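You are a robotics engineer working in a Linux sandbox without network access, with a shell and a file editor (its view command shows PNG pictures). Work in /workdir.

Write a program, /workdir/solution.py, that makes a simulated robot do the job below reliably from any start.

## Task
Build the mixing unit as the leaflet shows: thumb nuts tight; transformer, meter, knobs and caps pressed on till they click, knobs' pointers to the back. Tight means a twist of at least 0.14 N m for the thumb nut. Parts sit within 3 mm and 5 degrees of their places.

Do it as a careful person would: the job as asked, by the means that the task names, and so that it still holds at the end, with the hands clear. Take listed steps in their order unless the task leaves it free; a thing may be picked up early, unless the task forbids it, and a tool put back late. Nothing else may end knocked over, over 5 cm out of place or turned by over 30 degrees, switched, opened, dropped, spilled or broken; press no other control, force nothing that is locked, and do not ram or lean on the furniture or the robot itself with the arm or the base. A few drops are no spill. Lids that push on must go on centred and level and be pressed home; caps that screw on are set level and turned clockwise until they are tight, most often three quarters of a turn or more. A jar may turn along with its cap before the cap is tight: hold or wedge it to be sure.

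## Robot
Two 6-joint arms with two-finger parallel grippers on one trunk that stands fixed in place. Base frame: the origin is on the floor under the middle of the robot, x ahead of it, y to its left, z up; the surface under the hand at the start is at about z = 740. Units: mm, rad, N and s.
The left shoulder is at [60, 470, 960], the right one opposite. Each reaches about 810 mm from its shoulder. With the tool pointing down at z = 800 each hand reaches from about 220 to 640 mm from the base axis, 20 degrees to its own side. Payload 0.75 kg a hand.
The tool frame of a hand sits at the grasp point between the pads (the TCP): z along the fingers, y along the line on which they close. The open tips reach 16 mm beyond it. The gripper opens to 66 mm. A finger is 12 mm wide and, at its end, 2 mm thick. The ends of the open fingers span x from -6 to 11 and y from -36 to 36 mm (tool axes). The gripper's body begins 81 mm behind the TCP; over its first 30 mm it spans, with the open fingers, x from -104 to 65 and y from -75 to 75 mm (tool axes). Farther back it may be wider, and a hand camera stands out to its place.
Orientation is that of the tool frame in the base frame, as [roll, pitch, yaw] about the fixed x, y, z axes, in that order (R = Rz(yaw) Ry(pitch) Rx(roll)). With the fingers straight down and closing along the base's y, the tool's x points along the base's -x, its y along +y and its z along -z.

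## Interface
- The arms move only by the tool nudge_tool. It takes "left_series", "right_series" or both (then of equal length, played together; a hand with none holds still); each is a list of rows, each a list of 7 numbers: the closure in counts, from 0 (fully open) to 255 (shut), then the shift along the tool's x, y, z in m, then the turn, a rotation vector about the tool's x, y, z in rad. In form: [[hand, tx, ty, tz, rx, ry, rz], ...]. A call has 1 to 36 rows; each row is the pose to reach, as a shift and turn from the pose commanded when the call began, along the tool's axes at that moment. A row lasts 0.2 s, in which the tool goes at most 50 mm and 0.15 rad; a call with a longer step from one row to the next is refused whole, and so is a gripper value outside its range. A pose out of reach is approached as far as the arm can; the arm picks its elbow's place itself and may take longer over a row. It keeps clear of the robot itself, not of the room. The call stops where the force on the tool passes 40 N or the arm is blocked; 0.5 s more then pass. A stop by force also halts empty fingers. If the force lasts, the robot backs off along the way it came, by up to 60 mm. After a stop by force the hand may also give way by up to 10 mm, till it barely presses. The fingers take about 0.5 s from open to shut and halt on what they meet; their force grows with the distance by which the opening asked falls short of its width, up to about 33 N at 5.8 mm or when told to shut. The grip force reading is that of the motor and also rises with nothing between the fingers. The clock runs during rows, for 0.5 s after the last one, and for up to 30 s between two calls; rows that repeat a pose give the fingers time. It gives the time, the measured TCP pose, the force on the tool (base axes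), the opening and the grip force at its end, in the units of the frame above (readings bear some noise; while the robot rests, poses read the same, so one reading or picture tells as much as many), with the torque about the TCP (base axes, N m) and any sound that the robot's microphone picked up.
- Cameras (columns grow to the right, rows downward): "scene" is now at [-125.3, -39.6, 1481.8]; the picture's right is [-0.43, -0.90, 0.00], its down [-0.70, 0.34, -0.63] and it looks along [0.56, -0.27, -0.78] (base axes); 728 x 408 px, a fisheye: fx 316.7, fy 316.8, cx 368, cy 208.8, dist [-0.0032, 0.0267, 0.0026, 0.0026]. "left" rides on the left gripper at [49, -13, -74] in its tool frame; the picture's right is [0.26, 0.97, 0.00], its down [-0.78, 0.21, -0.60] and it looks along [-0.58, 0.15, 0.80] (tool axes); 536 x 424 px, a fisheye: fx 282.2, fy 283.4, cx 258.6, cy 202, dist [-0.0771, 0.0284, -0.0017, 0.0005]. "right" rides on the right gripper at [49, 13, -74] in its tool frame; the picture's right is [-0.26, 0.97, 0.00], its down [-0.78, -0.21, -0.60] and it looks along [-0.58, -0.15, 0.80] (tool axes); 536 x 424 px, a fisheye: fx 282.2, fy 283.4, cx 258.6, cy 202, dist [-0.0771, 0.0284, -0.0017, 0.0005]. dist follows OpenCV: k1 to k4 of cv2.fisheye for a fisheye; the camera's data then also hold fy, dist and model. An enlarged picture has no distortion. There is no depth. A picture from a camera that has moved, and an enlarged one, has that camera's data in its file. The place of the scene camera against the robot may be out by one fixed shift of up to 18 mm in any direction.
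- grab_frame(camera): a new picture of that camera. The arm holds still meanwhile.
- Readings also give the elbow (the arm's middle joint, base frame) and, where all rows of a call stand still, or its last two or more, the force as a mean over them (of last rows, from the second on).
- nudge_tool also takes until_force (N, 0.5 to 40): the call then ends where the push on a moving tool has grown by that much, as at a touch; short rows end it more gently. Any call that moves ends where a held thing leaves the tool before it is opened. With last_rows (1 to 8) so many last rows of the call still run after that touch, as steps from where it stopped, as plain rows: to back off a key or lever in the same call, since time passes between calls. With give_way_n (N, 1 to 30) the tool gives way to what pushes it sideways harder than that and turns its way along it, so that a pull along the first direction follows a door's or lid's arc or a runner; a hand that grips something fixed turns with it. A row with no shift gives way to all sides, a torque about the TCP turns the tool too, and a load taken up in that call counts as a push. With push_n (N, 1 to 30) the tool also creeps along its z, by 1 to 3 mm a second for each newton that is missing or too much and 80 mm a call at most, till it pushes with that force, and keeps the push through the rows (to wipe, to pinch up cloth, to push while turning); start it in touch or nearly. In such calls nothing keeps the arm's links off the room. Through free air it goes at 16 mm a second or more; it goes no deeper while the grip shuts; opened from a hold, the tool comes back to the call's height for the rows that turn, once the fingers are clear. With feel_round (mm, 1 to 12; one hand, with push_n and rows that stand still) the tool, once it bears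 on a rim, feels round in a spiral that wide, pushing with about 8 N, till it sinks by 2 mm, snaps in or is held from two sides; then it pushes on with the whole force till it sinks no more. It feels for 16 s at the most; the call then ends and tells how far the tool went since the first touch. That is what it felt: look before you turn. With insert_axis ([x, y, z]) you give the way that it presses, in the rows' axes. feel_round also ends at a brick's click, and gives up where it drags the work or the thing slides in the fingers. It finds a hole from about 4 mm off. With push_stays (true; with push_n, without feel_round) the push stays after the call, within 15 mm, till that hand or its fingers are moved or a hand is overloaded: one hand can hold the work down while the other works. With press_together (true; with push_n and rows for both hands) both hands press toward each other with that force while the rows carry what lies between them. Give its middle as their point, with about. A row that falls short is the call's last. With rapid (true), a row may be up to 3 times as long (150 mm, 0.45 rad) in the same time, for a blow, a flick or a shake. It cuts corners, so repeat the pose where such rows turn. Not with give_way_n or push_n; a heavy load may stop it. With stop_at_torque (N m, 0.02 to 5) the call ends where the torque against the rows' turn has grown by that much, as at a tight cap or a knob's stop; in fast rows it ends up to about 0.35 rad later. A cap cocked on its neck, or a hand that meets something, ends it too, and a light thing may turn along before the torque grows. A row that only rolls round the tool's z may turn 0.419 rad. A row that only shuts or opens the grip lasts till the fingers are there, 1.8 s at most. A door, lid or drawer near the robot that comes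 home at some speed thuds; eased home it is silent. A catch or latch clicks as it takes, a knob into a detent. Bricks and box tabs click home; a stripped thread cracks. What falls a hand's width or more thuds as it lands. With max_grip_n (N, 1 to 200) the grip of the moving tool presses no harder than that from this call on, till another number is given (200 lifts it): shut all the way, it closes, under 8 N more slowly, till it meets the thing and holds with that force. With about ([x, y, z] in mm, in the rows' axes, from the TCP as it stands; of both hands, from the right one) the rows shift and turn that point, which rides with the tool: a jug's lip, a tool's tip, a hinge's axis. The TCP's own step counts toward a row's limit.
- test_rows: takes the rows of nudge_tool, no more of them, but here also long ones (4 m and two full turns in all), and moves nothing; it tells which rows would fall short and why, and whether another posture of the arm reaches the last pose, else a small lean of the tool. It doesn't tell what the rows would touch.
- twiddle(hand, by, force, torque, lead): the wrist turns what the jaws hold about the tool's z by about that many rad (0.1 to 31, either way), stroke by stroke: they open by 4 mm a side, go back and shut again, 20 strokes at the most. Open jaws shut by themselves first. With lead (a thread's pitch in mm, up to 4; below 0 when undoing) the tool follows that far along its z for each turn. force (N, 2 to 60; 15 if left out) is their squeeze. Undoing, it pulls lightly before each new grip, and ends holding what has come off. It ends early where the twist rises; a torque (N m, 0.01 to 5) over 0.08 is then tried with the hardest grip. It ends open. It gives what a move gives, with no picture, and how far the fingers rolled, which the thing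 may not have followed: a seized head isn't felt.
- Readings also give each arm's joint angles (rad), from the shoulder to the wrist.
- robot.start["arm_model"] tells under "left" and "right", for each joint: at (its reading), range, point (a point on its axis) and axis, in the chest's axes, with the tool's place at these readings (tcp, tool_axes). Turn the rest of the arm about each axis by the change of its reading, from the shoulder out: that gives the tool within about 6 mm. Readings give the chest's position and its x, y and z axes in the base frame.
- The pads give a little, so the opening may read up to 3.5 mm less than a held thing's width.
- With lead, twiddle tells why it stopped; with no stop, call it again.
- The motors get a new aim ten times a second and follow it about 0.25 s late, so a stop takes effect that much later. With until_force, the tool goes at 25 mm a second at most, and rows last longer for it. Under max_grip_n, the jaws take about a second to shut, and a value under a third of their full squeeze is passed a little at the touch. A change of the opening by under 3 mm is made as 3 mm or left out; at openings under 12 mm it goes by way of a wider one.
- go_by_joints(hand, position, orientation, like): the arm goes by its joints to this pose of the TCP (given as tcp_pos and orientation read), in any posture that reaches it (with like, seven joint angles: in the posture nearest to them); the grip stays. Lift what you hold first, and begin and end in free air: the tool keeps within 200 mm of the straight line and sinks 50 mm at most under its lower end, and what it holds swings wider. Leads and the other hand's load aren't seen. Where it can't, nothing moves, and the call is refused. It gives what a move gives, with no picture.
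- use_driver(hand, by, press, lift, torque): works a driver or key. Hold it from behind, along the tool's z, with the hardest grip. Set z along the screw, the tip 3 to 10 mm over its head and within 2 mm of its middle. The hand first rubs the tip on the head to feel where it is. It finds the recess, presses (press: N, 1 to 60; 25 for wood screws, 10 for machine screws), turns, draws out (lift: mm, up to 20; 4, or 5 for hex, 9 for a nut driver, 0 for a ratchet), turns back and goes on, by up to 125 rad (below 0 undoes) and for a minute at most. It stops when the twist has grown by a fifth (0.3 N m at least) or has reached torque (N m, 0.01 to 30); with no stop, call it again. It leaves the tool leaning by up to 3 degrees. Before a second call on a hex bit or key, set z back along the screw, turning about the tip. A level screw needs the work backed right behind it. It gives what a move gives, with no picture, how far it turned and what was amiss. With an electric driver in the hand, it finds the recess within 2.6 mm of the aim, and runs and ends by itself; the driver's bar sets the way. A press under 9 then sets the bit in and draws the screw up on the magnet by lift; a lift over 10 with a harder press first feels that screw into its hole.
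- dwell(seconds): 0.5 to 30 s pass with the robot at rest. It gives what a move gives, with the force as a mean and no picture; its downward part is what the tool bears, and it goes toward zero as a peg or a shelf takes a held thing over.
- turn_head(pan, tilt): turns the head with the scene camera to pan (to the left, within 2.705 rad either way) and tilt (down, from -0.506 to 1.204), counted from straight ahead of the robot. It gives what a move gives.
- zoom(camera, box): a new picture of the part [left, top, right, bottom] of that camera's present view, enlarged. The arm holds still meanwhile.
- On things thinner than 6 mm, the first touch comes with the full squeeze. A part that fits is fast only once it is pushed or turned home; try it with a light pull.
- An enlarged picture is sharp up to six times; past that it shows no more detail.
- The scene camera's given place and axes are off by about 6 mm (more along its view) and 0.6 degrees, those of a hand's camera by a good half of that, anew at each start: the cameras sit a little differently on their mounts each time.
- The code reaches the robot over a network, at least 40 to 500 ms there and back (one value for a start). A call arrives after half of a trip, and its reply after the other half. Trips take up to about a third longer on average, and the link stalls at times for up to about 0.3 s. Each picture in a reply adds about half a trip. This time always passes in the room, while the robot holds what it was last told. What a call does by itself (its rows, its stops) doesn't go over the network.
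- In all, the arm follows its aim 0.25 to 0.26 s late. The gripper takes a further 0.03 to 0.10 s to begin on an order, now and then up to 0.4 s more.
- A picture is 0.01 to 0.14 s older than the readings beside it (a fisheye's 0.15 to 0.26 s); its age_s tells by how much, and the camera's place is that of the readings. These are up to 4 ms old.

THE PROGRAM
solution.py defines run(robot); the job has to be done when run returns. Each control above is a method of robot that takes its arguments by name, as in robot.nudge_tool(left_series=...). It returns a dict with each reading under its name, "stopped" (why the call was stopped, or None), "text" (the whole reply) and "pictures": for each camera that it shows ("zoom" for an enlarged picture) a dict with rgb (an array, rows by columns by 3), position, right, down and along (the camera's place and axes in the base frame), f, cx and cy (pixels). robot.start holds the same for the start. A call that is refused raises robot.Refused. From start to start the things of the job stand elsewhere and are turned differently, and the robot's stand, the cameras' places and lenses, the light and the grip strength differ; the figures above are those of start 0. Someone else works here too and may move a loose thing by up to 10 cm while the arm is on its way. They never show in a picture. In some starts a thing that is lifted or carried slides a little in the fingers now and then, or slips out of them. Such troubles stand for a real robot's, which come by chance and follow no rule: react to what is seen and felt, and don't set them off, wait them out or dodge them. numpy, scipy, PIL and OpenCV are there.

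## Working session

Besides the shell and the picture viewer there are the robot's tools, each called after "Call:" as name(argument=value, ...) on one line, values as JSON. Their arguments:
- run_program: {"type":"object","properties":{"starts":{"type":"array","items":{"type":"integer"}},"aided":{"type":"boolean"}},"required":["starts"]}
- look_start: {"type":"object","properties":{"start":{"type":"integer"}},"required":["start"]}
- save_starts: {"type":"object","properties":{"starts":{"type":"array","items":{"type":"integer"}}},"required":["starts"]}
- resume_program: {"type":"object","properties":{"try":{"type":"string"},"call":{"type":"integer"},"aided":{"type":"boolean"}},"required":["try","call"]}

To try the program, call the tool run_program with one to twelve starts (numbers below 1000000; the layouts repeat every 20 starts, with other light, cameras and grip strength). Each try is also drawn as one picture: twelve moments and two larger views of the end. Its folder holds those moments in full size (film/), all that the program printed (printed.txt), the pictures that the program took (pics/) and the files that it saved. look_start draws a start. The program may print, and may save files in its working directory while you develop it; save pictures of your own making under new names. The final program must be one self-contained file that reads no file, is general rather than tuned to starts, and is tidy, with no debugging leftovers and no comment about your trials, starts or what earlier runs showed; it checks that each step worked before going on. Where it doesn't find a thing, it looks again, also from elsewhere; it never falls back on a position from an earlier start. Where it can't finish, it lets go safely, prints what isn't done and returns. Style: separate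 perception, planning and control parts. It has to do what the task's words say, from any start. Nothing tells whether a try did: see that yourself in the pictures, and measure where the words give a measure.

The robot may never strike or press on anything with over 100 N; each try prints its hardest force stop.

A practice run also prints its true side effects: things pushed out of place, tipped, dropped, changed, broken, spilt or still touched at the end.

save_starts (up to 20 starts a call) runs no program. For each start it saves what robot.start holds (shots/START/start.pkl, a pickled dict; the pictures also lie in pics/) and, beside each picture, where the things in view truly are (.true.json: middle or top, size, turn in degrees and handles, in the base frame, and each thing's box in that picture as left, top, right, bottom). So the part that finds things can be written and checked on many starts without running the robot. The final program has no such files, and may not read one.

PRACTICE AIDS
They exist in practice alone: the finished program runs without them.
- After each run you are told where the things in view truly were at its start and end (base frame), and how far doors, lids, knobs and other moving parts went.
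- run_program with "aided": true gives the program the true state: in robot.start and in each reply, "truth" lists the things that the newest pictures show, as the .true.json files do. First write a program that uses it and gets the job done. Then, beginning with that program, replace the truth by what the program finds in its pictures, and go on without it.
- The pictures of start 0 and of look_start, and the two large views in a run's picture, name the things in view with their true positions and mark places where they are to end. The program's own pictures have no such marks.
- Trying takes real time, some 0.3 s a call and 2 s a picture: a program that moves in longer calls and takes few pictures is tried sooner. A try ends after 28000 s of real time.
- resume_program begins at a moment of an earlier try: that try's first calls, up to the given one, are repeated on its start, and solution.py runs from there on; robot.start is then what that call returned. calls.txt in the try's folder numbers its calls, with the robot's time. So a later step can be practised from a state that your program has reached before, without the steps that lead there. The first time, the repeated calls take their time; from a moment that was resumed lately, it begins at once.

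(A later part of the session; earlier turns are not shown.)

```bash
cd /workdir && cat src/n_hand.py
```

```text
# =====================================================================================
# Control: what a hand does with its arm and its camera
# =====================================================================================

SEARCH = [(0, 0), (0, 0), (0.9, 0), (-0.9, 0), (0, 0.9), (0, -0.9), (0, 0), (1.1, 1.1), (-1.1, -1.1), (1.1, -1.1),
          (-1.1, 1.1)]
CARRY_HEIGHTS = (112.0, 100.0, 88.0, 76.0)
PRESSES = (8, 15, 22, 29, 35)
SHOVES = (3, 6, 9, 13, 18)
ENTERED = 1.2
BEARING_TORQUE, TIGHT = 0.13, 0.21


class Hand:
    def __init__(self, bench, name):
        self.bench, self.name = bench, name
        self.arm = Arm(bench.robot, name)
        self.camera = HandCamera(bench.robot, self.arm)
        self.parked = False
        self.held = self.hold = self.grip = None

    # ----- free air -----

    def park_pose(self):
        return drawn_in(self.arm, (-60 if self.name == "left" else -100) * DEG, 185, 1000)

    def draw_back(self):
        """Clears the head's view before anything is known: first straight back from the walls, then in."""
        self.arm.send([shifted(self.arm.aim, (-120, 15 * self.arm.linkage.sense, 0))])
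        self.arm.swing([self.arm.linkage.inverse(self.park_pose())])
        self.parked = True

    def park(self):
        if not self.parked:
            self._go(self.park_pose())
            self.parked = True

    def travel(self, goal):
        """Goes through free air to a pose, with the other arm out of the way."""
        for other in self.bench.hands:
            if other is not self:
                other.park()
        self.parked = False
        self._go(goal)

    def _go(self, goal):
        load = [apply(self.hold, self.held.shape.rows[::8, :3])] if self.held else []
        stops = route(self.arm, goal, self.bench.obstacles(), load)
        if stops is None:
            raise Trouble("there is no free way for the arm")
        if not self.arm.swing([self.arm.calibration.joints_for(T) for T in stops]):
            raise Trouble("the arm was stopped on its way")

    def glide(self, T):
        if not self.arm.glide(T):
            raise Trouble("the hand was stopped on its way")

    def rise(self):
        self.glide(clear_above(self.arm.tool, self.arm.opening, self.bench.obstacles()))

    def calibrate(self):
        """Learns where the camera sits, and where the hand truly is, from looks at the large things."""
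        arm, camera = self.arm, self.camera
        arm.calibration, camera.mount = Calibration(arm.linkage), camera.given_mount
        views = calibration_views(arm, camera.mount, self.bench.fixtures, self.bench.obstacles(), 10)
        self.travel(views[0][1])
        fingers = []
        for opening in (46, 30, 14):
            arm.open_to(opening)
            fingers.append(camera.finger_view())
        score = camera.find_mount(fingers)
        log('mount', score, difference(camera.mount, camera.given_mount) * SC)
        if score < 0.6:
            raise Trouble(f"the {self.name} camera does not make out its fingers")
        arm.open_to(0)
        shots = []
        for fixture, T in views:
            self.travel(T)
            shots.append((fixture, fixture.T, camera.wide().in_frame(arm.tool), arm.joints))
        self.bench.look_from_head()
        if any(gap(fixture.T, T)[0] > 3 for fixture, T, *_ in shots):
            raise Trouble("something was moved during the calibration")
        for reach, rolls in ((45, (-0.05, 0, 0.05)), (20, (0,)), (8, (0,))):
            sightings = []
            for fixture, T, picture, q in shots:
                view = picture.in_frame(inv(arm.calibration.true_pose(q)))
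                fit = locate(fixture.shape, T, [view], [8, 8, 8, 0.05, 0.05, 0.05], reach, rolls, view.camera[:3, 3])
                if fit.score > 0.6:
                    sightings.append((q, T @ inv(fit.T) @ view.camera))
            misfits = arm.calibration.learn(sightings, camera.mount) if sightings else np.zeros(0)
            log('misfits', misfits, 'hand', arm.calibration.errors[18:] * SC)
        if (misfits < 3.5).sum() < max(5, 0.7 * len(shots)):
            raise Trouble(f"the {self.name} camera does not see things where the head saw them")

    # ----- looks -----

    def sight(self, fixture, wide=None):
        """The pose of the case, the board or the panel as the hand sees it from where it is."""
        wide = wide or self.camera.wide()
        fits, sigma = [], ASKEW if fixture.askew else [6, 6, 2, 0.012, 0.012, 0.04]
        for reach, rolls in ((12, (0,)), (50, (0, 0.06, -0.06, 0.13, -0.13))):
            if not fits or fits[0].score < fixture.sure:
                fits.append(locate(fixture.shape, fixture.T, [wide], sigma, reach, rolls))
        fit = max(fits, key=lambda fit: fit.score)
        log('    sight', fixture.name, [round(f.score, 2) for f in fits], fit.count, difference(fit.T, fixture.T) * SC)
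        snap(wide, [(fixture.shape, fit.T)], 'sight')
        if fit.score < max(fixture.sure - 0.09, 0.6) or fit.count < 60:
            raise Trouble(f"the {fixture.name} is not where it was")
        fixture.T = fit.T if fixture.askew else laid_flat(fit.T)
        return fit.T

    def close_up(self, point, width):
        return self.camera.enlarged(self.camera.wide(), point, width)

    def follow_up(self, thing):
        """Where a thing lies just now, as seen from over it."""
        if isinstance(thing, Fixture):
            return self.sight(thing)
        picture = self.close_up(thing.centre, 70)
        fit = track(thing.kind, thing.T, picture, [4, 4, 0.8, 0.02, 0.02, 0.2], 7)
        log('    track', round(fit.score, 2), difference(fit.T, thing.T) * SC)
        snap(picture, [(thing.shape, fit.T)], 'track')
        if fit.score < 0.55:
            raise Trouble(f"the {thing.name} is not where it was")
        thing.T = nearest_turn(thing.period, fit.T, thing.T)
        return thing.T

    def check_hold(self, also=None):
        """Measures how the held thing lies in the hand; gives a wide picture and a close one that also shows a point."""
        if self.arm.opening < self.grip.width - 4.5:
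            raise Trouble(f"the {self.held.name} has slipped out of the fingers")
        wide, tool = self.camera.wide(), self.arm.tool
        if isinstance(self.held, Fixture):
            close = wide
            picture = wide.in_frame(tool)
            fit = fit_held(self.held, self.hold, picture)
        else:
            middle = apply(tool @ self.hold, self.held.kind.middle)
            close = self.camera.enlarged(wide, *((middle, 62) if also is None else (0.6 * middle + 0.4 * also, 85)))
            picture = close.in_frame(tool)
            fit = track(self.held.kind, self.hold, picture, [2, 0.5, 0.8, 0.02, 0.04, 0.1], 4)
            fit.T = nearest_turn(self.held.period, fit.T, self.hold)
        log('    hold', round(fit.score, 2), difference(fit.T @ inv(self.hold) @ pose(p=PAD), pose(p=PAD)) * SC, self.arm.opening)
        snap(picture, [(self.held.shape, fit.T)], 'hold')
        if fit.score < (self.held.sure - 0.15 if close is wide else 0.45):
            raise Trouble(f"the {self.held.name} is not in the hand as it should be")
        self.hold = fit.T
        for picture in (wide, close):
            picture.blockers = picture.blockers + [(self.held.shape, tool @ self.hold, 1.5)]
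        return wide, close

    # ----- taking and leaving -----

    def take(self, thing, grip):
        """Comes down on a thing, shuts the fingers on it and lifts it."""
        arm = self.arm
        thing.inspected = False
        T = thing.T @ grip.coming
        self.travel(clear_above(T, grip.opening, self.bench.obstacles()))
        arm.open_to(grip.opening)
        planned = thing.T
        seen = self.follow_up(thing)
        T = shifted(turned(T, rz(rotvec(seen @ inv(planned))[2]), apply(T, PAD)), apply(seen @ grip.coming, PAD) - apply(T, PAD))
        if gap(seen, planned)[1] > 0.3 or arm_room(arm, T, self.bench.obstacles()) < 7:
            raise Trouble(f"the {thing.name} does not lie as it seemed to")
        self.glide(shifted(T, way_up(T) * 14))
        self.glide(shifted(T, way_up(T) * 1.0))
        arm.settle(T, within=1.3, tries=2)
        log('    at grip', difference(arm.tool @ pose(p=PAD), T @ pose(p=PAD)) * SC)
        miss = norm(apply(arm.tool, PAD) - apply(T, PAD))
        if grip.sink:
            arm.dip(arm.tool[2, 3] - T[2, 3] + grip.sink)
        if miss > 4.5 or not -4 < arm.shut() - grip.width < 2.5:
            log('    shut', arm.opening, grip.width)
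            arm.open_to(grip.opening)
            self.rise()
            raise Trouble(f"the fingers did not close on the {thing.name} as they should")
        self.held, self.grip = thing, grip
        self.hold = as_held(grip, inv(arm.tool) @ seen)
        if isinstance(thing, Fixture):
            arm.load = (self.hold[:3, 3], -thing.weight * EZ)
            thing.T = thing.home = thing.home if thing.askew else thing.T
            thing.askew = False
        self.glide(shifted(T, EZ * HOVER))
        self.check_hold()

    def let_go(self):
        """Opens the fingers and rises from what they held."""
        arm = self.arm
        self.held.T = arm.tool @ self.hold
        self.held, arm.load = None, NO_LOAD
        arm.open_to(arm.opening + FINGER_GAP)
        self.rise()

    def put_down(self, goal):
        T = goal @ inv(self.hold)
        (self.glide if isinstance(self.held, Fixture) else self.travel)(shifted(T, EZ * HOVER))
        self.glide(shifted(T, EZ * 5))
        self.arm.dip(self.arm.tool[2, 3] - T[2, 3] + 1.5)
        log('    put', difference(self.arm.tool @ self.hold, goal) * SC)
        self.let_go()

    def back_off(self):
        """Rises clear of the work; with the board or the panel it returns to over where that lay."""
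        arm = self.arm
        if self.held and arm.opening < self.grip.width - 4.5:
            if self.held in self.bench.parts:
                self.bench.parts.remove(self.held)
                self.bench.lost_at = arm.tool[:3, 3] * (1, 1, 0) + EZ * MAT_TOP
            self.held, arm.load = None, NO_LOAD
        if isinstance(self.held, Fixture):
            try:
                self.carry_to(self.held.T)
            except Trouble:
                self.put_back_blindly()
        elif not self.parked and arm.tool[2, 3] < MAT_TOP + 125:
            self.glide(shifted(arm.tool, EZ * (MAT_TOP + 125 - arm.tool[2, 3])))

    def put_back_blindly(self):
        """Takes the board or the panel back to where it lay, however it hangs in the hand."""
        self.hold = shifted(inv(self.grip.G), -self.grip.sink / 2 * EZ)
        high = shifted(self.held.T @ inv(self.hold), EZ * 125)
        self.glide(shifted(self.arm.tool, EZ * (high[2, 3] - self.arm.tool[2, 3])))
        self.glide(high)
        self.put_down(self.held.T)

    def carry_to(self, goal):
        """Levels the board or the panel, and carries it over all that stands on the mat to over a pose."""
        def over(T):
            poses = [laid_flat(T, MAT_TOP + height) @ inv(self.hold) for height in CARRY_HEIGHTS]
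            return next((P for P in poses if joint_room(self.arm, P) > 0), poses[-1])

        for _ in range(4):
            hold = self.hold
            self.glide(over(self.arm.tool @ hold))
            self.check_hold()
            if gap(hold, self.hold)[1] < 0.03:
                break
        self.glide(over(goal))

    def put_aside(self):
        bench, thing = self.bench, self.held
        if isinstance(thing, Fixture):
            places = (shifted(thing.T, d) for d in sorted(grid(*[np.arange(-60, 61, 15)] * 2, [0]), key=norm))
            goal = next((T for T in places if distance_to(bench.things(), footprint(thing, T)) > 6), thing.T)
            self.carry_to(goal)
        else:
            spots = free_spots(bench.right.arm, bench.mat, bench.things(), thing.centre)
            poses, costs = resting_goals(thing.kind, spots)(self.grip)
            costs = costs + awkwardness(self.arm, poses @ inv(self.hold))
            goal = next((poses[i] for i in np.argsort(costs) if can_reach_in(
                self.arm, poses[i] @ inv(self.hold), self.grip.width + FINGER_GAP, bench.obstacles())), thing.T)
        self.put_down(goal)

    # ----- fitting -----

    def height_over(self, seat):
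        return (self.arm.tool @ self.hold)[2, 3] - seat[2, 3]

    def dip_into(self, seat, entry, depth, lever, clearance=4.5):
        """Sets the held thing right over a seat, which it meets entry mm higher up, and lowers it by depth from there.

        A first dip through free air shows how much of a dip the shoulder's friction withholds.
        """
        arm = self.arm
        ready = arm.before_dip(shifted(seat @ inv(self.hold), EZ * entry), clearance)
        if gap(ready, arm.tool)[0] > 4:
            self.glide(ready)
        arm.settle(ready, self.hold[:3, 3], lever, within=0.35 + lever / 1000, for_dip=True)
        arm.dip(self.height_over(seat) - entry - 1.2)
        withheld = np.clip(self.height_over(seat) - entry - 1.2, 0, 3)
        log('      withheld', round(self.height_over(seat) - entry - 1.2, 2), difference(arm.tool @ self.hold, seat)[:2])
        arm.dip(self.height_over(seat) - entry + depth + withheld)

    def enter_fixture(self, place, entry, clearance, aside):
        """Lowers the board or the panel into its place in the case, which shows best when it is so far aside."""
        arm, case, first_hold = self.arm, self.bench.case, self.hold
        for offset in SEARCH:
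            self.glide(shifted(case.T @ place @ inv(self.hold), aside + EZ * entry))
            seat = self.sight(case, self.check_hold()[0]) @ place
            self.dip_into(shifted(seat, (*offset, 0)), entry, 4.5, 110.0, clearance)
            self.check_hold()
            log('   dip', offset, difference(arm.tool @ self.hold, seat) * SC, arm.reading('contact_force'))
            if self.height_over(seat) < entry - 2.3:
                arm.work_down((seat - arm.tool @ self.hold)[:3, 3] * (0.5, 0.5, 1) - EZ, (2, 4))
                self.check_hold()
                log('   sunk', difference(arm.tool @ self.hold, seat) * SC, arm.reading('contact_force'))
                if apply(arm.tool @ self.hold, self.held.corners)[:, 2].max() - seat[2, 3] < 0.6 * entry:
                    return
            self.glide(shifted(arm.tool, EZ * 28))
            self.check_hold()
            if gap(self.hold, first_hold)[1] > 0.13:
                raise Trouble(f"the {self.held.name} has turned in the fingers")
        raise Trouble(f"the {self.held.name} does not go in")

    def enter_part(self, seat, place):
        """Sets the held part on its seat, in the turn that the place has, and pushes it home."""
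        arm, case = self.arm, self.bench.case
        shape = seat.shape_on(case.shape)

        def beside():
            T = case.T @ place @ inv(self.hold)
            return shifted(T, EZ * (seat.entry + 12) - unit(T[:3, 0] * (1, 1, 0)) * (seat.kind.size.max() / 2 + 12))

        def aim():
            self.glide(beside())
            point = apply(case.T @ place, EZ * seat.entry)
            wide, close = self.check_hold(point)
            T = self.sight(case, wide)
            fit = fit_seat(shape, T, close, point)
            log('    seat', round(fit.score, 2), fit.count, difference(fit.T, T)[:3], fit.sigma[:3])
            snap(close, [(shape, fit.T)], 'seat')
            return (fit.T if fit.score > 0.45 else T) @ place

        self.travel(shifted(beside(), EZ * 25))
        for offset in SEARCH:
            if offset == (0, 0):
                T = aim()
            clicks = arm.clicks
            self.dip_into(shifted(T, (*offset, 0)), seat.entry, 3.5, 12.0)
            log('   dip', offset, 'sunk', round(seat.entry - self.height_over(T), 2), difference(arm.tool @ self.hold, T) * SC, arm.reading('contact_force'))
            if self.height_over(T) > seat.entry - ENTERED:
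                arm.work_down(-EZ * 2.5, (1.4, 1.4))
                log('   circled', round(seat.entry - self.height_over(T), 2), difference(arm.tool @ self.hold, T) * SC, arm.reading('contact_force'))
            if self.height_over(T) < seat.entry - ENTERED:
                arm.sink(self.height_over(T) - 3 * (seat.kind is NUT))
                log('   sunk', difference(arm.tool @ self.hold, T) * SC)
                if seat.kind in (KNOB, MASTER) and arm.clicks == clicks:
                    self.turn_pointer(T)
                if seat.kind is not NUT and (arm.clicks > clicks or self.press(self.height_over(T))):
                    return
                self.check_hold()
                if self.height_over(T) < seat.entry - ENTERED - 1:
                    return
            arm.dip(self.height_over(T) - seat.entry - 3.5)
        raise Trouble(f"the {self.held.name} does not go in")

    def turn_pointer(self, seat):
        """Turns the held knob on its shaft till it points as its seat does."""
        for _ in range(3):
            self.check_hold()
            knob = self.arm.tool @ self.hold
            off = rotvec(knob @ inv(seat))[2]
            log('   pointer', round(off / DEG, 1))
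            if abs(off) < 2 * DEG:
                break
            self.arm.spin(self.arm.tool, knob[:3, 3], off)

    def press(self, depth):
        """Presses so far down, harder each time; gives whether something clicked."""
        T, clicks = shifted(self.arm.tool, -EZ * depth), self.arm.clicks
        for force in PRESSES:
            free = self.arm.press(T, force)
            log('   press', force, difference(self.arm.tool, T) * SC, self.arm.reading('contact_force'), self.arm.clicks - clicks)
            if self.arm.clicks > clicks or not free:
                break
        return self.arm.clicks > clicks

    def come_down(self, point, opening, leans):
        """Brings the fingertips to a point on the unit, with as little turning as there is room for."""
        arm, around = self.arm, self.bench.obstacles(*self.bench.parts)
        poses = np.array([Grip(point, yaw, lean, 0.0).G for yaw in np.arange(0, 360, 15) * DEG for lean in leans])
        costs = awkwardness(arm, poses) + [0.3 * gap(T, arm.tool)[1] for T in poses]
        T = next((T for T in poses[np.argsort(costs)] if can_reach_in(arm, T, opening, around)), None)
        if T is None:
            raise Trouble("the hand can't reach down there")
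        self.travel(shifted(T, EZ * HOVER))
        arm.open_to(opening)
        self.glide(shifted(T, EZ * 14))
        self.glide(T)

    def press_top(self, part, depth):
        """Presses with the shut fingers on a part that stands so far proud; gives whether it clicked."""
        self.come_down(apply(part.T, EZ * (part.kind.height + 3)), 0.0, UPRIGHT_LEANS)
        clicked = self.press(depth + 3)
        self.rise()
        self.arm.open_to(45)
        return clicked

    def look_at_mounted(self, part, seat):
        """The pose of a part against the seat that it has been set on, or None if it is not to be seen there."""
        case = self.bench.case
        wide = self.camera.wide()
        T = self.sight(case, wide) @ seat.place
        close = self.camera.enlarged(wide, apply(T, part.kind.middle), 62)
        close.blockers = close.blockers + [(case.shape, T @ inv(seat.place), -0.3)]
        fits = [track(part.kind, T @ pose(p=EZ * height), close, [0.7, 0.7, 3, 0.015, 0.015, 0.1], 1.5)
                for height in np.linspace(0, seat.entry, 3)]
        fit = max(fits, key=lambda fit: fit.score)
        part.T = nearest_turn(part.kind.period, fit.T, T)
        log('   mounted', part.name, [round(f.score, 2) for f in fits], difference(part.T, T) * SC, [(t['centre'], t['foot_top_z'], t['yaw'], t['tilt']) for t in RB.lasttruth if norm(np.array(t['centre']) - part.centre) < 22 and part.kind.name in t['name']])
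        snap(close, [(part.shape, fit.T)], 'mounted')
        return inv(T) @ part.T if fit.score > 0.6 else None

    def screw_down(self, nut, free):
        """Runs a nut down its stud in strokes and tightens it. It is known to turn freely for so many rad."""
        arm, around, home = self.arm, self.bench.obstacles(), nut.centre
        wide_open = NUT.size[0] + 10

        def round_nut():
            return Grip(nut.centre - EZ * 3.5, heading(-arm.tool[:, 0]), 0.0, 0.0).G

        self.come_down(nut.centre - EZ * 3.5, wide_open, [0.0])
        for _ in range(14):
            arm.spin(round_nut(), nut.centre, free_turn(arm, round_nut(), nut.centre, -1, around))
            fit = track(NUT, nut.T, self.close_up(nut.centre, 70), [3, 3, 1, 0.005, 0.005, 0.1], 6)
            if fit.score < 0.55:
                raise Trouble("the thumb nut is no longer between the fingers")
            nut.T = fit.T
            arm.settle(round_nut(), within=0.7, tries=6)
            if abs(arm.shut() - NUT.size[0]) > 4:
                raise Trouble("the fingers did not close on the thumb nut")
            room = free_turn(arm, arm.tool, nut.centre, 1, around)
            quick = min(room, free)
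            if quick:
                back = np.clip(home - nut.centre, (-3, -3, 0), (3, 3, 0)) * (1, 1, 0) * quick / room
                arm.spin(arm.tool, nut.centre, quick, back - EZ * quick * NUT_LEAD, 0.13)
                free -= quick
            log('   stroke', round(fit.score, 2), nut.centre - home, round(quick, 1), arm.reading('torque'), arm.opening)
            tight = self.tighten(nut.centre, room - quick)
            if arm.opening < NUT.size[0] - 6:
                raise Trouble("the fingers have slipped off the thumb nut")
            arm.open_to(wide_open)
            if tight:
                return self.rise()
        raise Trouble("the thumb nut does not get tight")

    def tighten(self, centre, room):
        """Twists on step by step, for so many rad at most; gives whether the nut has withstood the full twist three times.

        The fingers pass on that much only just after the nut's flats, so the steps are small once something resists.
        """
        arm, start, angle, torques = self.arm, self.arm.tool, 0.0, [0.0]
        while angle < room and arm.opening > NUT.size[0] - 6:
            angle += 0.05 if max(torques[-12:]) > BEARING_TORQUE else 0.17
            torques.append(arm.twist(shifted(turned(start, rz(-angle), centre), -EZ * angle * NUT_LEAD)))
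            if sum(torque >= TIGHT for torque in torques[-24:]) >= 3:
                log('   tighten', round(angle, 1), torques, arm.opening)
                return True
        log('   not tight', round(angle, 1), torques, arm.opening) if angle else None
        return False

    def shove(self, case, goal, way, P):
        """Slides the case one way to a pose, with the open fingers brought against a wall from the pose P in its frame."""
        arm = self.arm
        self.travel(case.T @ shifted(P, EZ * 45))
        arm.open_to(FULL_OPENING)
        self.glide(self.sight(case) @ P)
        touching, way = shifted(P, way * 12), goal[:3, :3] @ way
        for force in SHOVES:
            arm.load = (PAD, -force * way)
            free = arm.glide(goal @ touching, 7.0, free=False)
            log('   shove', force, difference(arm.tool, goal @ touching) * SC, arm.reading('contact_force'))
            if not free or way @ (goal @ touching - arm.tool)[:3, 3] < 3:
                break
        arm.load = NO_LOAD
        case.T = laid_flat(arm.tool @ inv(touching))
        self.glide(shifted(arm.tool, -way * 12))
        self.glide(shifted(arm.tool, EZ * 45))
        self.sight(case)
```

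```bash
cd /workdir && cat src/m_bench.py src/h_control.py
```

```text
# =====================================================================================
# The bench: the robot's hands and head, and what is known about the things on the table
# =====================================================================================


class Trouble(Exception):
    """A step did not go as planned; it may be tried again."""


class Bench:
    def __init__(self, robot):
        self.robot = robot
        self.head = Camera(robot, "scene")
        self.left, self.right = Hand(self, "left"), Hand(self, "right")
        self.hands = (self.left, self.right)
        self.mat = None
        self.case = Fixture("case", copy.deepcopy(CASE), (179.4, 259.2), CASE_RIM, 0.0, 0.72)
        self.board = Fixture("board", BOARD, (150, 210), BOARD_THICKNESS, 1.0, 0.62)
        self.panel = Fixture("panel", PANEL, (180, 260), PANEL_THICKNESS, 3.5, 0.78)
        self.fixtures = [self.case, self.board, self.panel]
        self.parts = []
        self.open_seats = BOARD_SEATS + NUT_SEATS + KNOB_SEATS + CAP_SEATS
        self.doubts, self.blanks = [], []
        self.lost_at = None

    @property
    def kinds(self):
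        """The kinds of the parts that are still loose."""
        return [kind for kind in KINDS if any(seat.kind is kind for seat in self.open_seats)]

    def lacks(self, seat):
        """Whether fewer parts are known for a seat and its likes than are needed."""
        return sum(map(seat.takes, self.parts)) < sum(other.name == seat.name for other in self.open_seats)

    @property
    def decks(self):
        """What forms the top of the unit, if anything does yet."""
        return [Deck(self.case.T @ pose(p=EZ * level), fixture.size, patches)
                for fixture, level, patches in ((self.panel, ON_PANEL, PANEL_PATCHES), (self.board, ON_BOARD, []))
                if fixture not in self.fixtures][:1]

    def things(self, *without):
        """The shapes and poses of all that lies on the table."""
        return [(thing.shape, thing.T) for thing in self.fixtures + self.parts
                if thing not in without and not self.is_held(thing)]

    def is_held(self, thing):
        return any(thing is hand.held for hand in self.hands)

    def obstacles(self, *without):
        return [(ROOM, self.mat), (STAND, np.eye(4))] + self.things(*without)

    def survey(self):
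        for hand in (self.right, self.left):
            hand.draw_back()
        self.note_parts(self.map_table())

    def head_pictures(self, wide):
        pictures = [self.head.enlarged(wide, apply(self.mat, (-20, y, 0)), 400) for y in (-350, -100, 150, 400)]
        for picture in pictures:
            picture.blockers = arm_blockers(self.left.arm) + arm_blockers(self.right.arm)
        return pictures

    def map_table(self):
        """Finds the mat and the three large things on it, and levels the head's camera by them."""
        for head in (None, (-0.3, 0.9), (-0.6, 0.8), (0.1, 0.8)):
            if head:
                self.robot.turn_head(pan=head[0], tilt=head[1])
            wide = self.head.wide()
            self.mat = laid_flat(find_mat(wide, [wide], LOOSE).T)
            tiles = self.head_pictures(wide)
            for sigma in (LOOSE, [5, 5, 2, 0.005, 0.005, 0.03]):
                fits = {fixture: find_fixture(fixture, wide, tiles, self.mat, sigma) for fixture in self.fixtures}
                fits = {fixture: fit for fixture, fit in fits.items() if fit and fit.score > 0.64}
                log('map', [round(fit.score, 2) for fit in fits.values()])
                if fits:
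                    change = levelling([(f.size, fit.T) for f, fit in fits.items()], wide.camera[:3, 3])
                    self.head.correct(change, [wide, *tiles])
            mat = find_mat(wide, tiles, FLAT)
            log('mat', mat.score)
            if len(fits) == len(self.fixtures) and mat.score > 0.5:
                self.mat = mat.T
                for fixture, fit in fits.items():
                    T = laid_flat(change @ fit.T)
                    fixture.T = fit_edges(fixture.shape, T, nearest_first(tiles, T[:3, 3]), FLAT, (4, 3)).T
                return tiles
        raise Trouble("the mat, the case, the board or the panel is not to be seen")

    def note_parts(self, pictures):
        """Adds the small parts in these pictures that are not yet known, and the spots that it can't make out."""
        fixtures = self.things(*self.parts)
        for picture in pictures:
            picture.blockers += [(shape, T, 1.0) for shape, T in fixtures]
        table, doubts = Ground(self.mat), []
        for picture in pictures:
            for point in table.spots_in(picture):
                if (nearest_first(pictures, point)[0] is picture and distance_to(fixtures, point[None] - EZ * 6) > 6
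                        and distance_to(self.things(), point[None]) > 4):
                    part = recognise(picture, point, table, self.kinds)
                    if part and part.score > 0.65 and distance_to(self.things(), part.centre[None]) > 4:
                        self.parts.append(part)
                    elif table.room(point) > 12:
                        doubts.append(point)
            for deck in self.decks:
                doubts += [point for point in deck.spots_in(picture) if all(norm(point - p.centre) > 14 for p in self.parts)]
        for point in doubts:
            if all(norm(point - other) > 12 for other in self.doubts + self.blanks):
                self.doubts.append(point)
        log('parts', [(p.name, p.centre.round().tolist(), round(p.tilt / DEG)) for p in self.parts], 'doubts', np.round(self.doubts).tolist())

    def view_for(self, point, *how):
        """The hand that is best placed to look at a point, and its pose for that."""
        for hand in sorted(self.hands, key=lambda hand: norm(point - hand.arm.shoulder) + 120 * hand.parked):
            T = plan_view(hand.arm, hand.camera.mount, point, self.obstacles(), *how)
            if T is not None:
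                return hand, T
        return None, None

    def view(self, point, expected, side=None):
        """The part near a point as it looks from close by, or None."""
        hand, T = self.view_for(point, side, 138.0, (32 if side is None else 45) * DEG)
        if not hand:
            return None
        hand.travel(T)
        if hand.arm.opening < 45:
            hand.arm.open_to(50)
        picture = hand.close_up(point, 85)
        part, ground, kinds = None, Ground(self.mat), self.kinds
        for deck in self.decks:
            if deck.room(point) > 0:
                ground, kinds = deck, list(dict.fromkeys(
                    seat.kind for seat in self.open_seats if seat.kind is expected or self.lacks(seat)))
                picture.blockers = picture.blockers + [(self.case.shape, self.case.T, -0.3)]
        for aside in (0 * EX, None, 14 * EX, -14 * EX, 14 * EY, -14 * EY):
            seed = point + aside if aside is not None else part.centre if part else None
            other = recognise(picture, seed, ground, kinds, expected) if seed is not None else None
            if other and distance_to([(self.case.shape, self.case.T)], other.centre[None]) < -2:
                other = None
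            part = max(filter(None, (part, other)), key=lambda p: p.merit, default=None)
            if part and part.is_sure and (aside is None or (part.score > 0.8 and norm(part.centre - seed) < 6)):
                break
        log('    view', hand.name, part and (part.name, round(part.score, 2), round(part.merit), part.centre.round(1), round(part.tilt / DEG), round(part.end_margin), round(part.spin_margin)))
        snap(picture, [(part.shape, part.T)] if part else [], 'view')
        return part if part and part.is_sure else None

    def inspect(self, point, expected=None):
        """Puts what a close look shows at a place instead of what was known of it."""
        part = self.view(point, expected)
        for side in (part.T[:3, 2], -part.T[:3, 2]) if part and abs(part.T[2, 2]) < 0.6 else ():
            if part.top_margin < 15:
                other = self.view(part.centre, part.kind, side)
                part = other if other and other.top_margin > part.top_margin else part
        places = [point, part.centre] if part else [point]
        self.parts = [p for p in self.parts if all(norm((p.centre - place)[:2]) > 11 for place in places)]
        self.doubts = [d for d in self.doubts if all(norm((d - place)[:2]) > 14 for place in places)]
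        if part:
            part.inspected = True
            self.parts.append(part)
        else:
            self.blanks.append(point)
        return part

    def scan(self, point):
        hand, T = self.view_for(point, None, 240.0, 20 * DEG, (36, 0, 16))
        if hand:
            hand.travel(T)
            self.note_parts([hand.close_up(point, 240)])

    def look_from_head(self):
        """Finds the large things anew, and any parts that are not yet known."""
        for hand in self.hands:
            if not isinstance(hand.held, Fixture):
                hand.park()
        wide = self.head.wide()
        tiles = self.head_pictures(wide)
        for fixture in self.fixtures:
            if not self.is_held(fixture):
                fit = refind_fixture(fixture, wide, tiles, self.mat)
                log('   refound', fixture.name, round(fit.score, 2), difference(fit.T, fixture.T) * SC)
                if fit.score > 0.6:
                    fixture.T, fixture.askew = laid_flat(fit.T), False
                if fixture.home is not None and fit.score < 0.75:
                    picture = self.head.enlarged(wide, self.case.T[:3, 3], 560)
                    other = find_askew(fixture, wide, picture, self.case.T)
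                    log('   askew', fixture.name, round(other.score, 2), difference(other.T, self.case.T) * SC)
                    snap(picture, [(fixture.shape, other.T)], 'askew')
                    if other.score > max(fit.score + 0.08, 0.55):
                        fixture.T, fixture.askew = other.T, True
        self.note_parts(tiles)

    def recover(self):
        """After a trouble: the hands back off, the table is looked over, and what they hold is put down."""
        for hand in self.hands:
            hand.back_off()
        self.look_from_head()
        for hand in self.hands:
            if hand.held:
                hand.put_aside()

    def looks(self):
        """Ever more thorough looks for parts, with a pause after each: round where one was lost, or from the corners in."""
        places = apply(self.mat, grid([-115, 55], np.arange(-420, 440, 170), [0]))
        if self.lost_at is None:
            places = sorted(places, key=lambda place: -norm(place - apply(self.mat, (150, 30, 0))))
        else:
            places = [self.lost_at, *sorted(places, key=lambda place: norm(place - self.lost_at))]
            self.blanks = [blank for blank in self.blanks if norm(blank - self.lost_at) > 110]
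        for place in [*places[:2], None, *places[2:]]:
            yield self.look_from_head() if place is None else self.scan(place)
            self.doubts.sort(key=lambda doubt: norm(doubt - places[0]))
            while self.doubts and place is not places[0]:
                yield self.inspect(self.doubts.pop(0))
        self.blanks = []
        for part in list(self.parts):
            yield self.inspect(part.centre)

    def search(self, seat):
        """Looks about till the parts for a seat and its likes are known."""
        for _ in chain([None], self.looks()):
            if not self.lacks(seat):
                break
        self.lost_at = None

    def find(self, seat):
        """A part for a seat, freshly seen from close by."""
        for _ in range(4):
            self.search(seat)
            known = min(filter(seat.takes, self.parts), key=lambda p: norm(p.centre - self.right.arm.shoulder), default=None)
            if known is None:
                break
            part = known if known.inspected else self.inspect(known.centre, known.kind)
            if part and seat.takes(part):
                return part
            self.lost_at = known.centre
        raise Trouble(f"no {seat.name} is to be seen")

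    def inspect_neighbours(self, part):
        """Has a close look at what lies in the way of the fingers round a part; gives whether there was any such."""
        neighbours = [p for p in self.parts if not p.inspected and p is not part and norm(p.centre - part.centre) < 60]
        for neighbour in neighbours:
            self.inspect(neighbour.centre, neighbour.kind)
        return bool(neighbours)
# =====================================================================================
# Control: moving one soft arm to true poses
# =====================================================================================

STIFFNESS = np.array([90.0, 330.0, 300.0, 25.0, 130.0, 10.0])
SCATTER = np.array([0.9, 1.5, 3.0, 1.5, 2.5, 1.7]) * 1e-3
NO_LOAD = (np.zeros(3), np.zeros(3))
ROW_SHIFT, ROW_TURN, MOST_ROWS = 48.0, 0.14, 36


class Arm:
    """One arm with its hand. Its joints stop short of their aims, so each move allows for that lag."""

    def __init__(self, robot, name):
        self.robot, self.name = robot, name
        self.linkage = Linkage(name)
        self.calibration = Calibration(self.linkage)
        self.reply = robot.start
        self.read = self.aim = self._read_pose()
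        self.aim_is_known = False
        self.closure = 0
        self.trim = np.zeros((2, 6))
        self.load = NO_LOAD
        self.clicks = 0

    def reading(self, key):
        return self.reply[f"{self.name}_{key}"]

    def _read_pose(self):
        return pose(Rotation.from_euler("xyz", self.reading("orientation")).as_matrix(), self.reading("tcp_pos"))

    def _take(self, reply, aim):
        """Notes a reply; gives whether the call ran freely to its end."""
        self.reply = reply
        self.read = self._read_pose()
        self.aim = self.read if reply["stopped"] else aim
        self.aim_is_known &= not reply["stopped"]
        self.clicks += any(sound in reply["text"].lower() for sound in ("click", "snap"))
        return not reply["stopped"] and "leant on" not in reply["text"]

    @property
    def joints(self):
        return self.linkage.inverse(self.read)

    @property
    def tool(self):
        return self.calibration.true_pose(self.joints)

    @property
    def shoulder(self):
        return self.linkage.shoulder + self.calibration.errors[:3]

    @property
    def opening(self):
        return self.reading("opening")

    def jacobian(self, q, point):
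        origins, axes, read = self.linkage.frames(q)
        return twists(origins, axes, apply(read, point))

    def give(self, q, point, force):
        """How far each joint yields to a force in N on a point of the tool."""
        return force @ self.jacobian(q, point)[:3] / 1000 / STIFFNESS

    def lag(self, q, way):
        """Where each joint comes to rest against its aim when it moves this way (1, -1, or 0 for not at all)."""
        reach = norm(self.linkage.wrist_offset(self.linkage.forward(q))[:2])
        sag = np.array([0, 4.5 + 0.0335 * reach, 5, 0, 1, 0]) * 1e-3 + self.give(q, *self.load)
        friction = np.array([2.3, 4.5 + 0.018 * reach, 6, 2.8, 4, 2.5]) * 1e-3
        return sag - way * friction + ((1 + way) * self.trim[0] + (1 - way) * self.trim[1]) / 2

    def send(self, aims, **options):
        """Runs rows to these commanded poses, with more rows where a step is too long."""
        path = [self.aim]
        for T in aims:
            shift, turn = gap(T, path[-1])
            n = int(max(shift / ROW_SHIFT, turn / ROW_TURN) / (3 if options.get("rapid") else 1)) + 1
            path += [blend(path[-1], T, k / n) for k in range(1, n + 1)]
        for first in range(1, len(path), MOST_ROWS):
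            chunk = path[first:first + MOST_ROWS]
            rows = [[int(self.closure), *(D[:3, 3] / 1000).tolist(), *rotvec(D).tolist()]
                    for D in inv(self.aim) @ np.array(chunk)]
            if not self._take(self.robot.nudge_tool(**{f"{self.name}_series": rows}, **options), chunk[-1]):
                return False
        return True

    def set_aim_anew(self):
        """Rows count from the aim, which a stop leaves unknown. A move by the joints, to where they are, sets it."""
        q = self.joints
        aim = self.linkage.forward(q - self.lag(q, 0))
        with suppress(self.robot.Refused):
            reply = self.robot.go_by_joints(hand=self.name, position=aim[:3, 3].tolist(), like=np.insert(q, 2, 0).tolist(),
                                            orientation=Rotation.from_matrix(aim[:3, :3]).as_euler("xyz").tolist())
            self.aim_is_known = True
            self._take(reply, aim)

    def swing(self, stops):
        """Goes through free air, by the joints' straight way from one stop to the next; gives whether it got there."""
        path = [self.joints]
        for q in stops:
            poses = [self.linkage.forward(between) for between in np.linspace(path[-1], q, 9)]
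            shift, turn = np.sum([gap(a, b) for a, b in zip(poses, poses[1:])], 0)
            rows = max(shift / 55, turn / 0.22) + min(max(shift / 10, turn / 0.05), 3)
            path += list(path[-1] + np.outer(1 - np.cos(np.linspace(0, np.pi, int(rows) + 2)[1:]), q - path[-1]) / 2)
        return self.follow(path[1:], free=False, rapid=True) and gap(self.read, poses[-1])[0] < 20

    def follow(self, path, free=True, **options):
        """Leads the joints along a path. At its end the aims go to the middle of the friction, where nothing creeps."""
        if not self.aim_is_known:
            self.set_aim_anew()
        stops = np.array([self.joints, *path])
        ways = np.sign(np.diff(stops, axis=0)) * (np.ptp(stops, axis=0) > 3e-4)
        aims = [q - self.lag(q, way) for q, way in zip([*stops, stops[-1]], [ways[0], *ways, 0])]
        done = self.send([self.linkage.forward(q) for q in aims], **options)
        if done and free and self.aim_is_known:
            miss = np.clip(self.joints - stops[-1], -0.01, 0.01)
            self.trim += 0.3 * miss * np.array([ways[-1] > 0, ways[-1] < 0])
        return done

    def glide(self, T, stride=12.0, **how):
        """Goes straight to a true pose, and slows down towards it."""
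        start = self.tool
        shift, turn = gap(T, start)
        shares = 1 - np.linspace(1, 0, int(max(shift, 200 * turn) / stride) + 3)[1:] ** 2
        return self.follow([self.calibration.joints_for(blend(start, T, share)) for share in shares], **how)

    def settle(self, T, point=PAD, lever=25.0, within=0.35, tries=16, for_dip=False):
        """Sets a point of the tool right, or right for a dip, with the few joints that do it best.

        A turn counts as much as it moves something lever mm from the point. Each try comes out a little by chance.
        """
        for tried in range(tries):
            q = self.joints
            J = self.jacobian(q, point)
            weights = np.diag([1, 1, 0.35 if for_dip else 0.6, lever / 2, lever / 2, lever])
            weights[:2, 2] = -J[:2, 1] / J[2, 1] * for_dip
            wanted = weights @ difference(T @ pose(p=point), self.tool @ pose(p=point))
            choices = []
            for used in grid(*[(0, 1)] * 6):
                A = weights @ J * used
                step = np.linalg.solve(A.T @ A + 100 * np.eye(6), A.T @ wanted)
                choices.append((norm(A @ step - wanted) ** 2 + norm(A * SCATTER) ** 2 + 100 * step @ step, step))
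            step = min(choices, key=lambda choice: choice[0])[1]
            log('      settle', wanted, step * 1e3)
            if norm(wanted) < within * (1 + tried / 8) or not step.any():
                break
            self.follow([q + 0.7 * step, q + step])

    def dipped(self, q, depth):
        """The joints after the shoulder alone has lowered the tool; no other move is as true to its line."""
        return q - np.eye(6)[1] * depth / self.jacobian(q, PAD)[2, 1]

    def before_dip(self, T, depth):
        return self.calibration.true_pose(self.dipped(self.calibration.joints_for(T), -depth))

    def dip(self, depth):
        q = self.joints
        return self.follow([self.dipped(q, d) for d in np.linspace(0, depth, int(abs(depth) / 2.5) + 2)[1:]], free=False)

    def sink(self, depth):
        """Goes straight down from where it is, as far as it can."""
        return self.glide(shifted(self.tool, -depth * EZ), 4.0, free=False)

    def work_down(self, shift, radii):
        """Makes a shift with a small circling, which frees what catches on an edge."""
        T, shares = self.tool, np.linspace(0, 1, 22)[1:]
        circling = [rz(4 * np.pi * s) @ EX * (*radii, 0) * min(1, 5 * (1 - s)) for s in shares]
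        path = [shifted(T, round_about + shift * min(1, 1.5 * s)) for s, round_about in zip(shares, circling)]
        return self.follow([self.calibration.joints_for(P) for P in path], free=False)

    def press(self, T, force):
        """Goes down to a true pose just below, bears on with about so many N, and eases off."""
        q = self.calibration.joints_for(T)
        give = self.give(q, PAD, -force * EZ)
        way = np.tanh((q - self.calibration.joints_for(shifted(T, EZ * 5))) / 0.002)
        aims = [q - self.lag(q, way) + share * give for share in (0, 0.25, 0.5, 0.75, 1, 1, 1, 0.5)]
        return self.send([self.linkage.forward(aim) for aim in [*aims, q - self.lag(q, 0)]])

    def spin(self, T, centre, angle, shift=np.zeros(3), pace=0.38):
        """Turns the hand from a true pose, clockwise about the upright through a point, and shifts it on the way."""
        shares = np.linspace(0, 1, int(abs(angle) / pace) + 2)[1:]
        path = [self.calibration.joints_for(shifted(turned(T, rz(-angle * s), centre), shift * s)) for s in shares]
        return self.follow(path, free=False, rapid=True)

    def twist(self, T):
        """Turns the hand on to a true pose; gives the torque against that in N m."""
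        self.follow([self.calibration.joints_for(T)] * 2, free=False)
        return self.reading("torque")[2]

    def open_to(self, opening):
        self.closure = int(np.clip(round(255 * (1 - opening / FULL_OPENING)), 0, 255))
        self.send([self.aim] * 3)

    def shut(self):
        self.open_to(0.0)
        return self.opening
```

```bash
cd /workdir && cat dev/t; ls runs 2>/dev/null | tail -12; ls -d */ ; for s in 162 175 172 180; do echo == $s; f=$(ls -d */*037_start$s* | head -1); grep -n -E "shove|case needs|TROUBLE" $f/out.txt | tail -14 | cut -c1-200; done
```

```text
#!/bin/bash
# t RUN : steps and troubles of each start of a run
for d in /workdir/runs/$1_start*; do echo "== $(basename $d) $(tail -1 $d/out.txt | cut -c1-60) dips $(grep -c ' dip (' $d/out.txt) relays $(grep -c '] relay' $d/out.txt)"; awk '/STEP/{s=$4} /TROUBLE|>> .*(left the tool|thud|crack|leant|force)/{print "  step",s,$0}' $d/out.txt | cut -c1-${W:-170} | head -${N:-14}; grep -v Trouble $d/printed.txt | tail -${P:-4} | cut -c1-200; done
036_start166
036_start171
037_start162
037_start165
037_start166
037_start172
037_start175
037_start180
037_start2001
037_start2004
037_start3007
037_start3009
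__pycache__/
backup/
dev/
pics/
runs/
shots/
src/
start0/
== 162
778:[1587 3168s] case needs 0 [-1. -0. -0.]
806:[1623 3218s] case needs 0 [-1. -0. -0.]
830:[1657 3267s]    shove 3 [-75.6   16.87  -1.33  12.48  22.21   3.77] [0.6, 3.3, 3.0]
832:[1661 3273s] TROUBLE the unit did not slide back
837:[1673 3291s]    shove 3 [-73.51   0.53  -1.61  -9.09  23.38   1.04] [-5.2, -1.7, 7.8]
839:[1677 3297s] TROUBLE the unit did not slide back
844:[1689 3314s]    shove 3 [-72.42   5.96  -1.6   -7.3   21.39   2.27] [-4.2, -1.5, 7.9]
846:[1693 3320s] TROUBLE the unit did not slide back
851:[1705 3393s]    shove 3 [-70.77   2.32  -1.4  -15.88  24.43   2.04] [-3.5, -2.7, 8.2]
853:[1709 3399s] TROUBLE the unit did not slide back
858:[1721 3469s]    shove 3 [-68.88   2.01  -1.29 -14.05  17.91   3.05] [-4.2, -1.0, 8.7]
860:[1725 3476s] TROUBLE the unit did not slide back
865:[1737 3553s]    shove 3 [-67.61   3.61  -1.41  -7.27  19.19   2.16] [-3.3, -0.6, 5.5]
867:[1741 3557s] TROUBLE the unit did not slide back
== 175
676:[1374 2772s] case needs 0 [-1. -0. -0.]
699:[1404 2805s] case needs 0 [-1. -0. -0.]
726:[1446 2859s]    shove 3 [  2.97 -17.34  -4.1  -16.12   7.52 -23.9 ] [-2.2, -14.9, 0.4]
727:[1447 2863s]    shove 6 [  3.63 -13.76  -2.58  -6.05   5.79 -27.5 ] [-0.8, -13.3, 0.2]
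728:[1448 2867s]    shove 9 [  6.27 -10.11   0.05   6.09   1.23 -33.06] [0.4, -14.6, -1.5]
729:[1449 2870s]    shove 13 [  4.44  -3.29   0.97  15.04  -0.4  -40.75] [0.7, -14.6, -0.9]
730:[1450 2873s]    shove 18 [ -0.53   5.81   0.89  29.12  17.58 -49.21] [0.6, -14.3, -0.3]
734:[1459 2887s]    shove 3 [-84.98   1.17  -4.9  -29.66  34.08   6.52] [2.3, 2.5, 0.2]
736:[1463 2892s] TROUBLE the unit did not slide back
740:[1475 2918s]    shove 3 [-24.64   8.2   -8.31 -19.52  28.8   34.58] [-16.7, -5.9, 1.0]
741:[1476 2924s]    shove 6 [-14.16   6.68  -5.37 -18.37   2.49  46.32] [-13.1, -0.6, -2.9]
742:[1477 2929s]    shove 9 [-10.68   5.71  -4.29 -21.19  -6.64  50.68] [-15.7, -1.6, 0.3]
743:[1478 2934s]    shove 13 [ -3.61   3.67  -2.64 -22.81 -23.87  57.  ] [-12.7, 1.4, 2.3]
744:[1479 2939s]    shove 18 [ 12.11  -5.32  -0.82 -33.38 -50.84  75.13] [-8.9, 0.8, -5.4]
== 172
243:[500 1081s] case needs 0 [-0. -1. -0.]
306:[666 1462s] case needs 0 [-1. -0. -0.]
307:[666 1462s] case needs 0 [-0. -1. -0.]
376:[836 1861s] case needs 0 [-1. -0. -0.]
377:[836 1861s] case needs 0 [-0. -1. -0.]
453:[1034 2230s] case needs 0 [-1. -0. -0.]
482:[1071 2275s] case needs 0 [-1. -0. -0.]
508:[1106 2317s] case needs 0 [-1. -0. -0.]
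532:[1143 2370s] case needs 0 [-1. -0. -0.]
562:[1185 2431s] case needs 0 [-1. -0. -0.]
586:[1216 2469s] case needs 0 [-1. -0. -0.]
612:[1249 2511s] case needs 0 [-1. -0. -0.]
635:[1279 2545s] case needs 0 [-1. -0. -0.]
660:[1313 2582s] case needs 0 [-1. -0. -0.]
== 180
436:[1011 2238s] case needs 0 [-1. -0. -0.]
464:[1050 2291s] case needs 0 [-1. -0. -0.]
491:[1085 2341s] case needs 0 [-1. -0. -0.]
599:[1224 2568s] case needs 0 [-1. -0. -0.]
626:[1261 2625s] case needs 0 [-1. -0. -0.]
648:[1293 2666s] case needs 0 [-1. -0. -0.]
671:[1323 2703s] case needs 0 [-1. -0. -0.]
694:[1357 2749s] case needs 0 [-1. -0. -0.]
749:[1511 2939s] TROUBLE the blue fader cap does not come to stand within reach
752:[1518 2950s] case needs 0 [-1. -0. -0.]
767:[1556 3003s] TROUBLE the arm was stopped on its way
770:[1564 3015s] case needs 0 [-1. -0. -0.]
798:[1601 3080s] TROUBLE the blue fader cap is not in the hand as it should be
802:[1613 3107s] case needs 0 [-1. -0. -0.]
```

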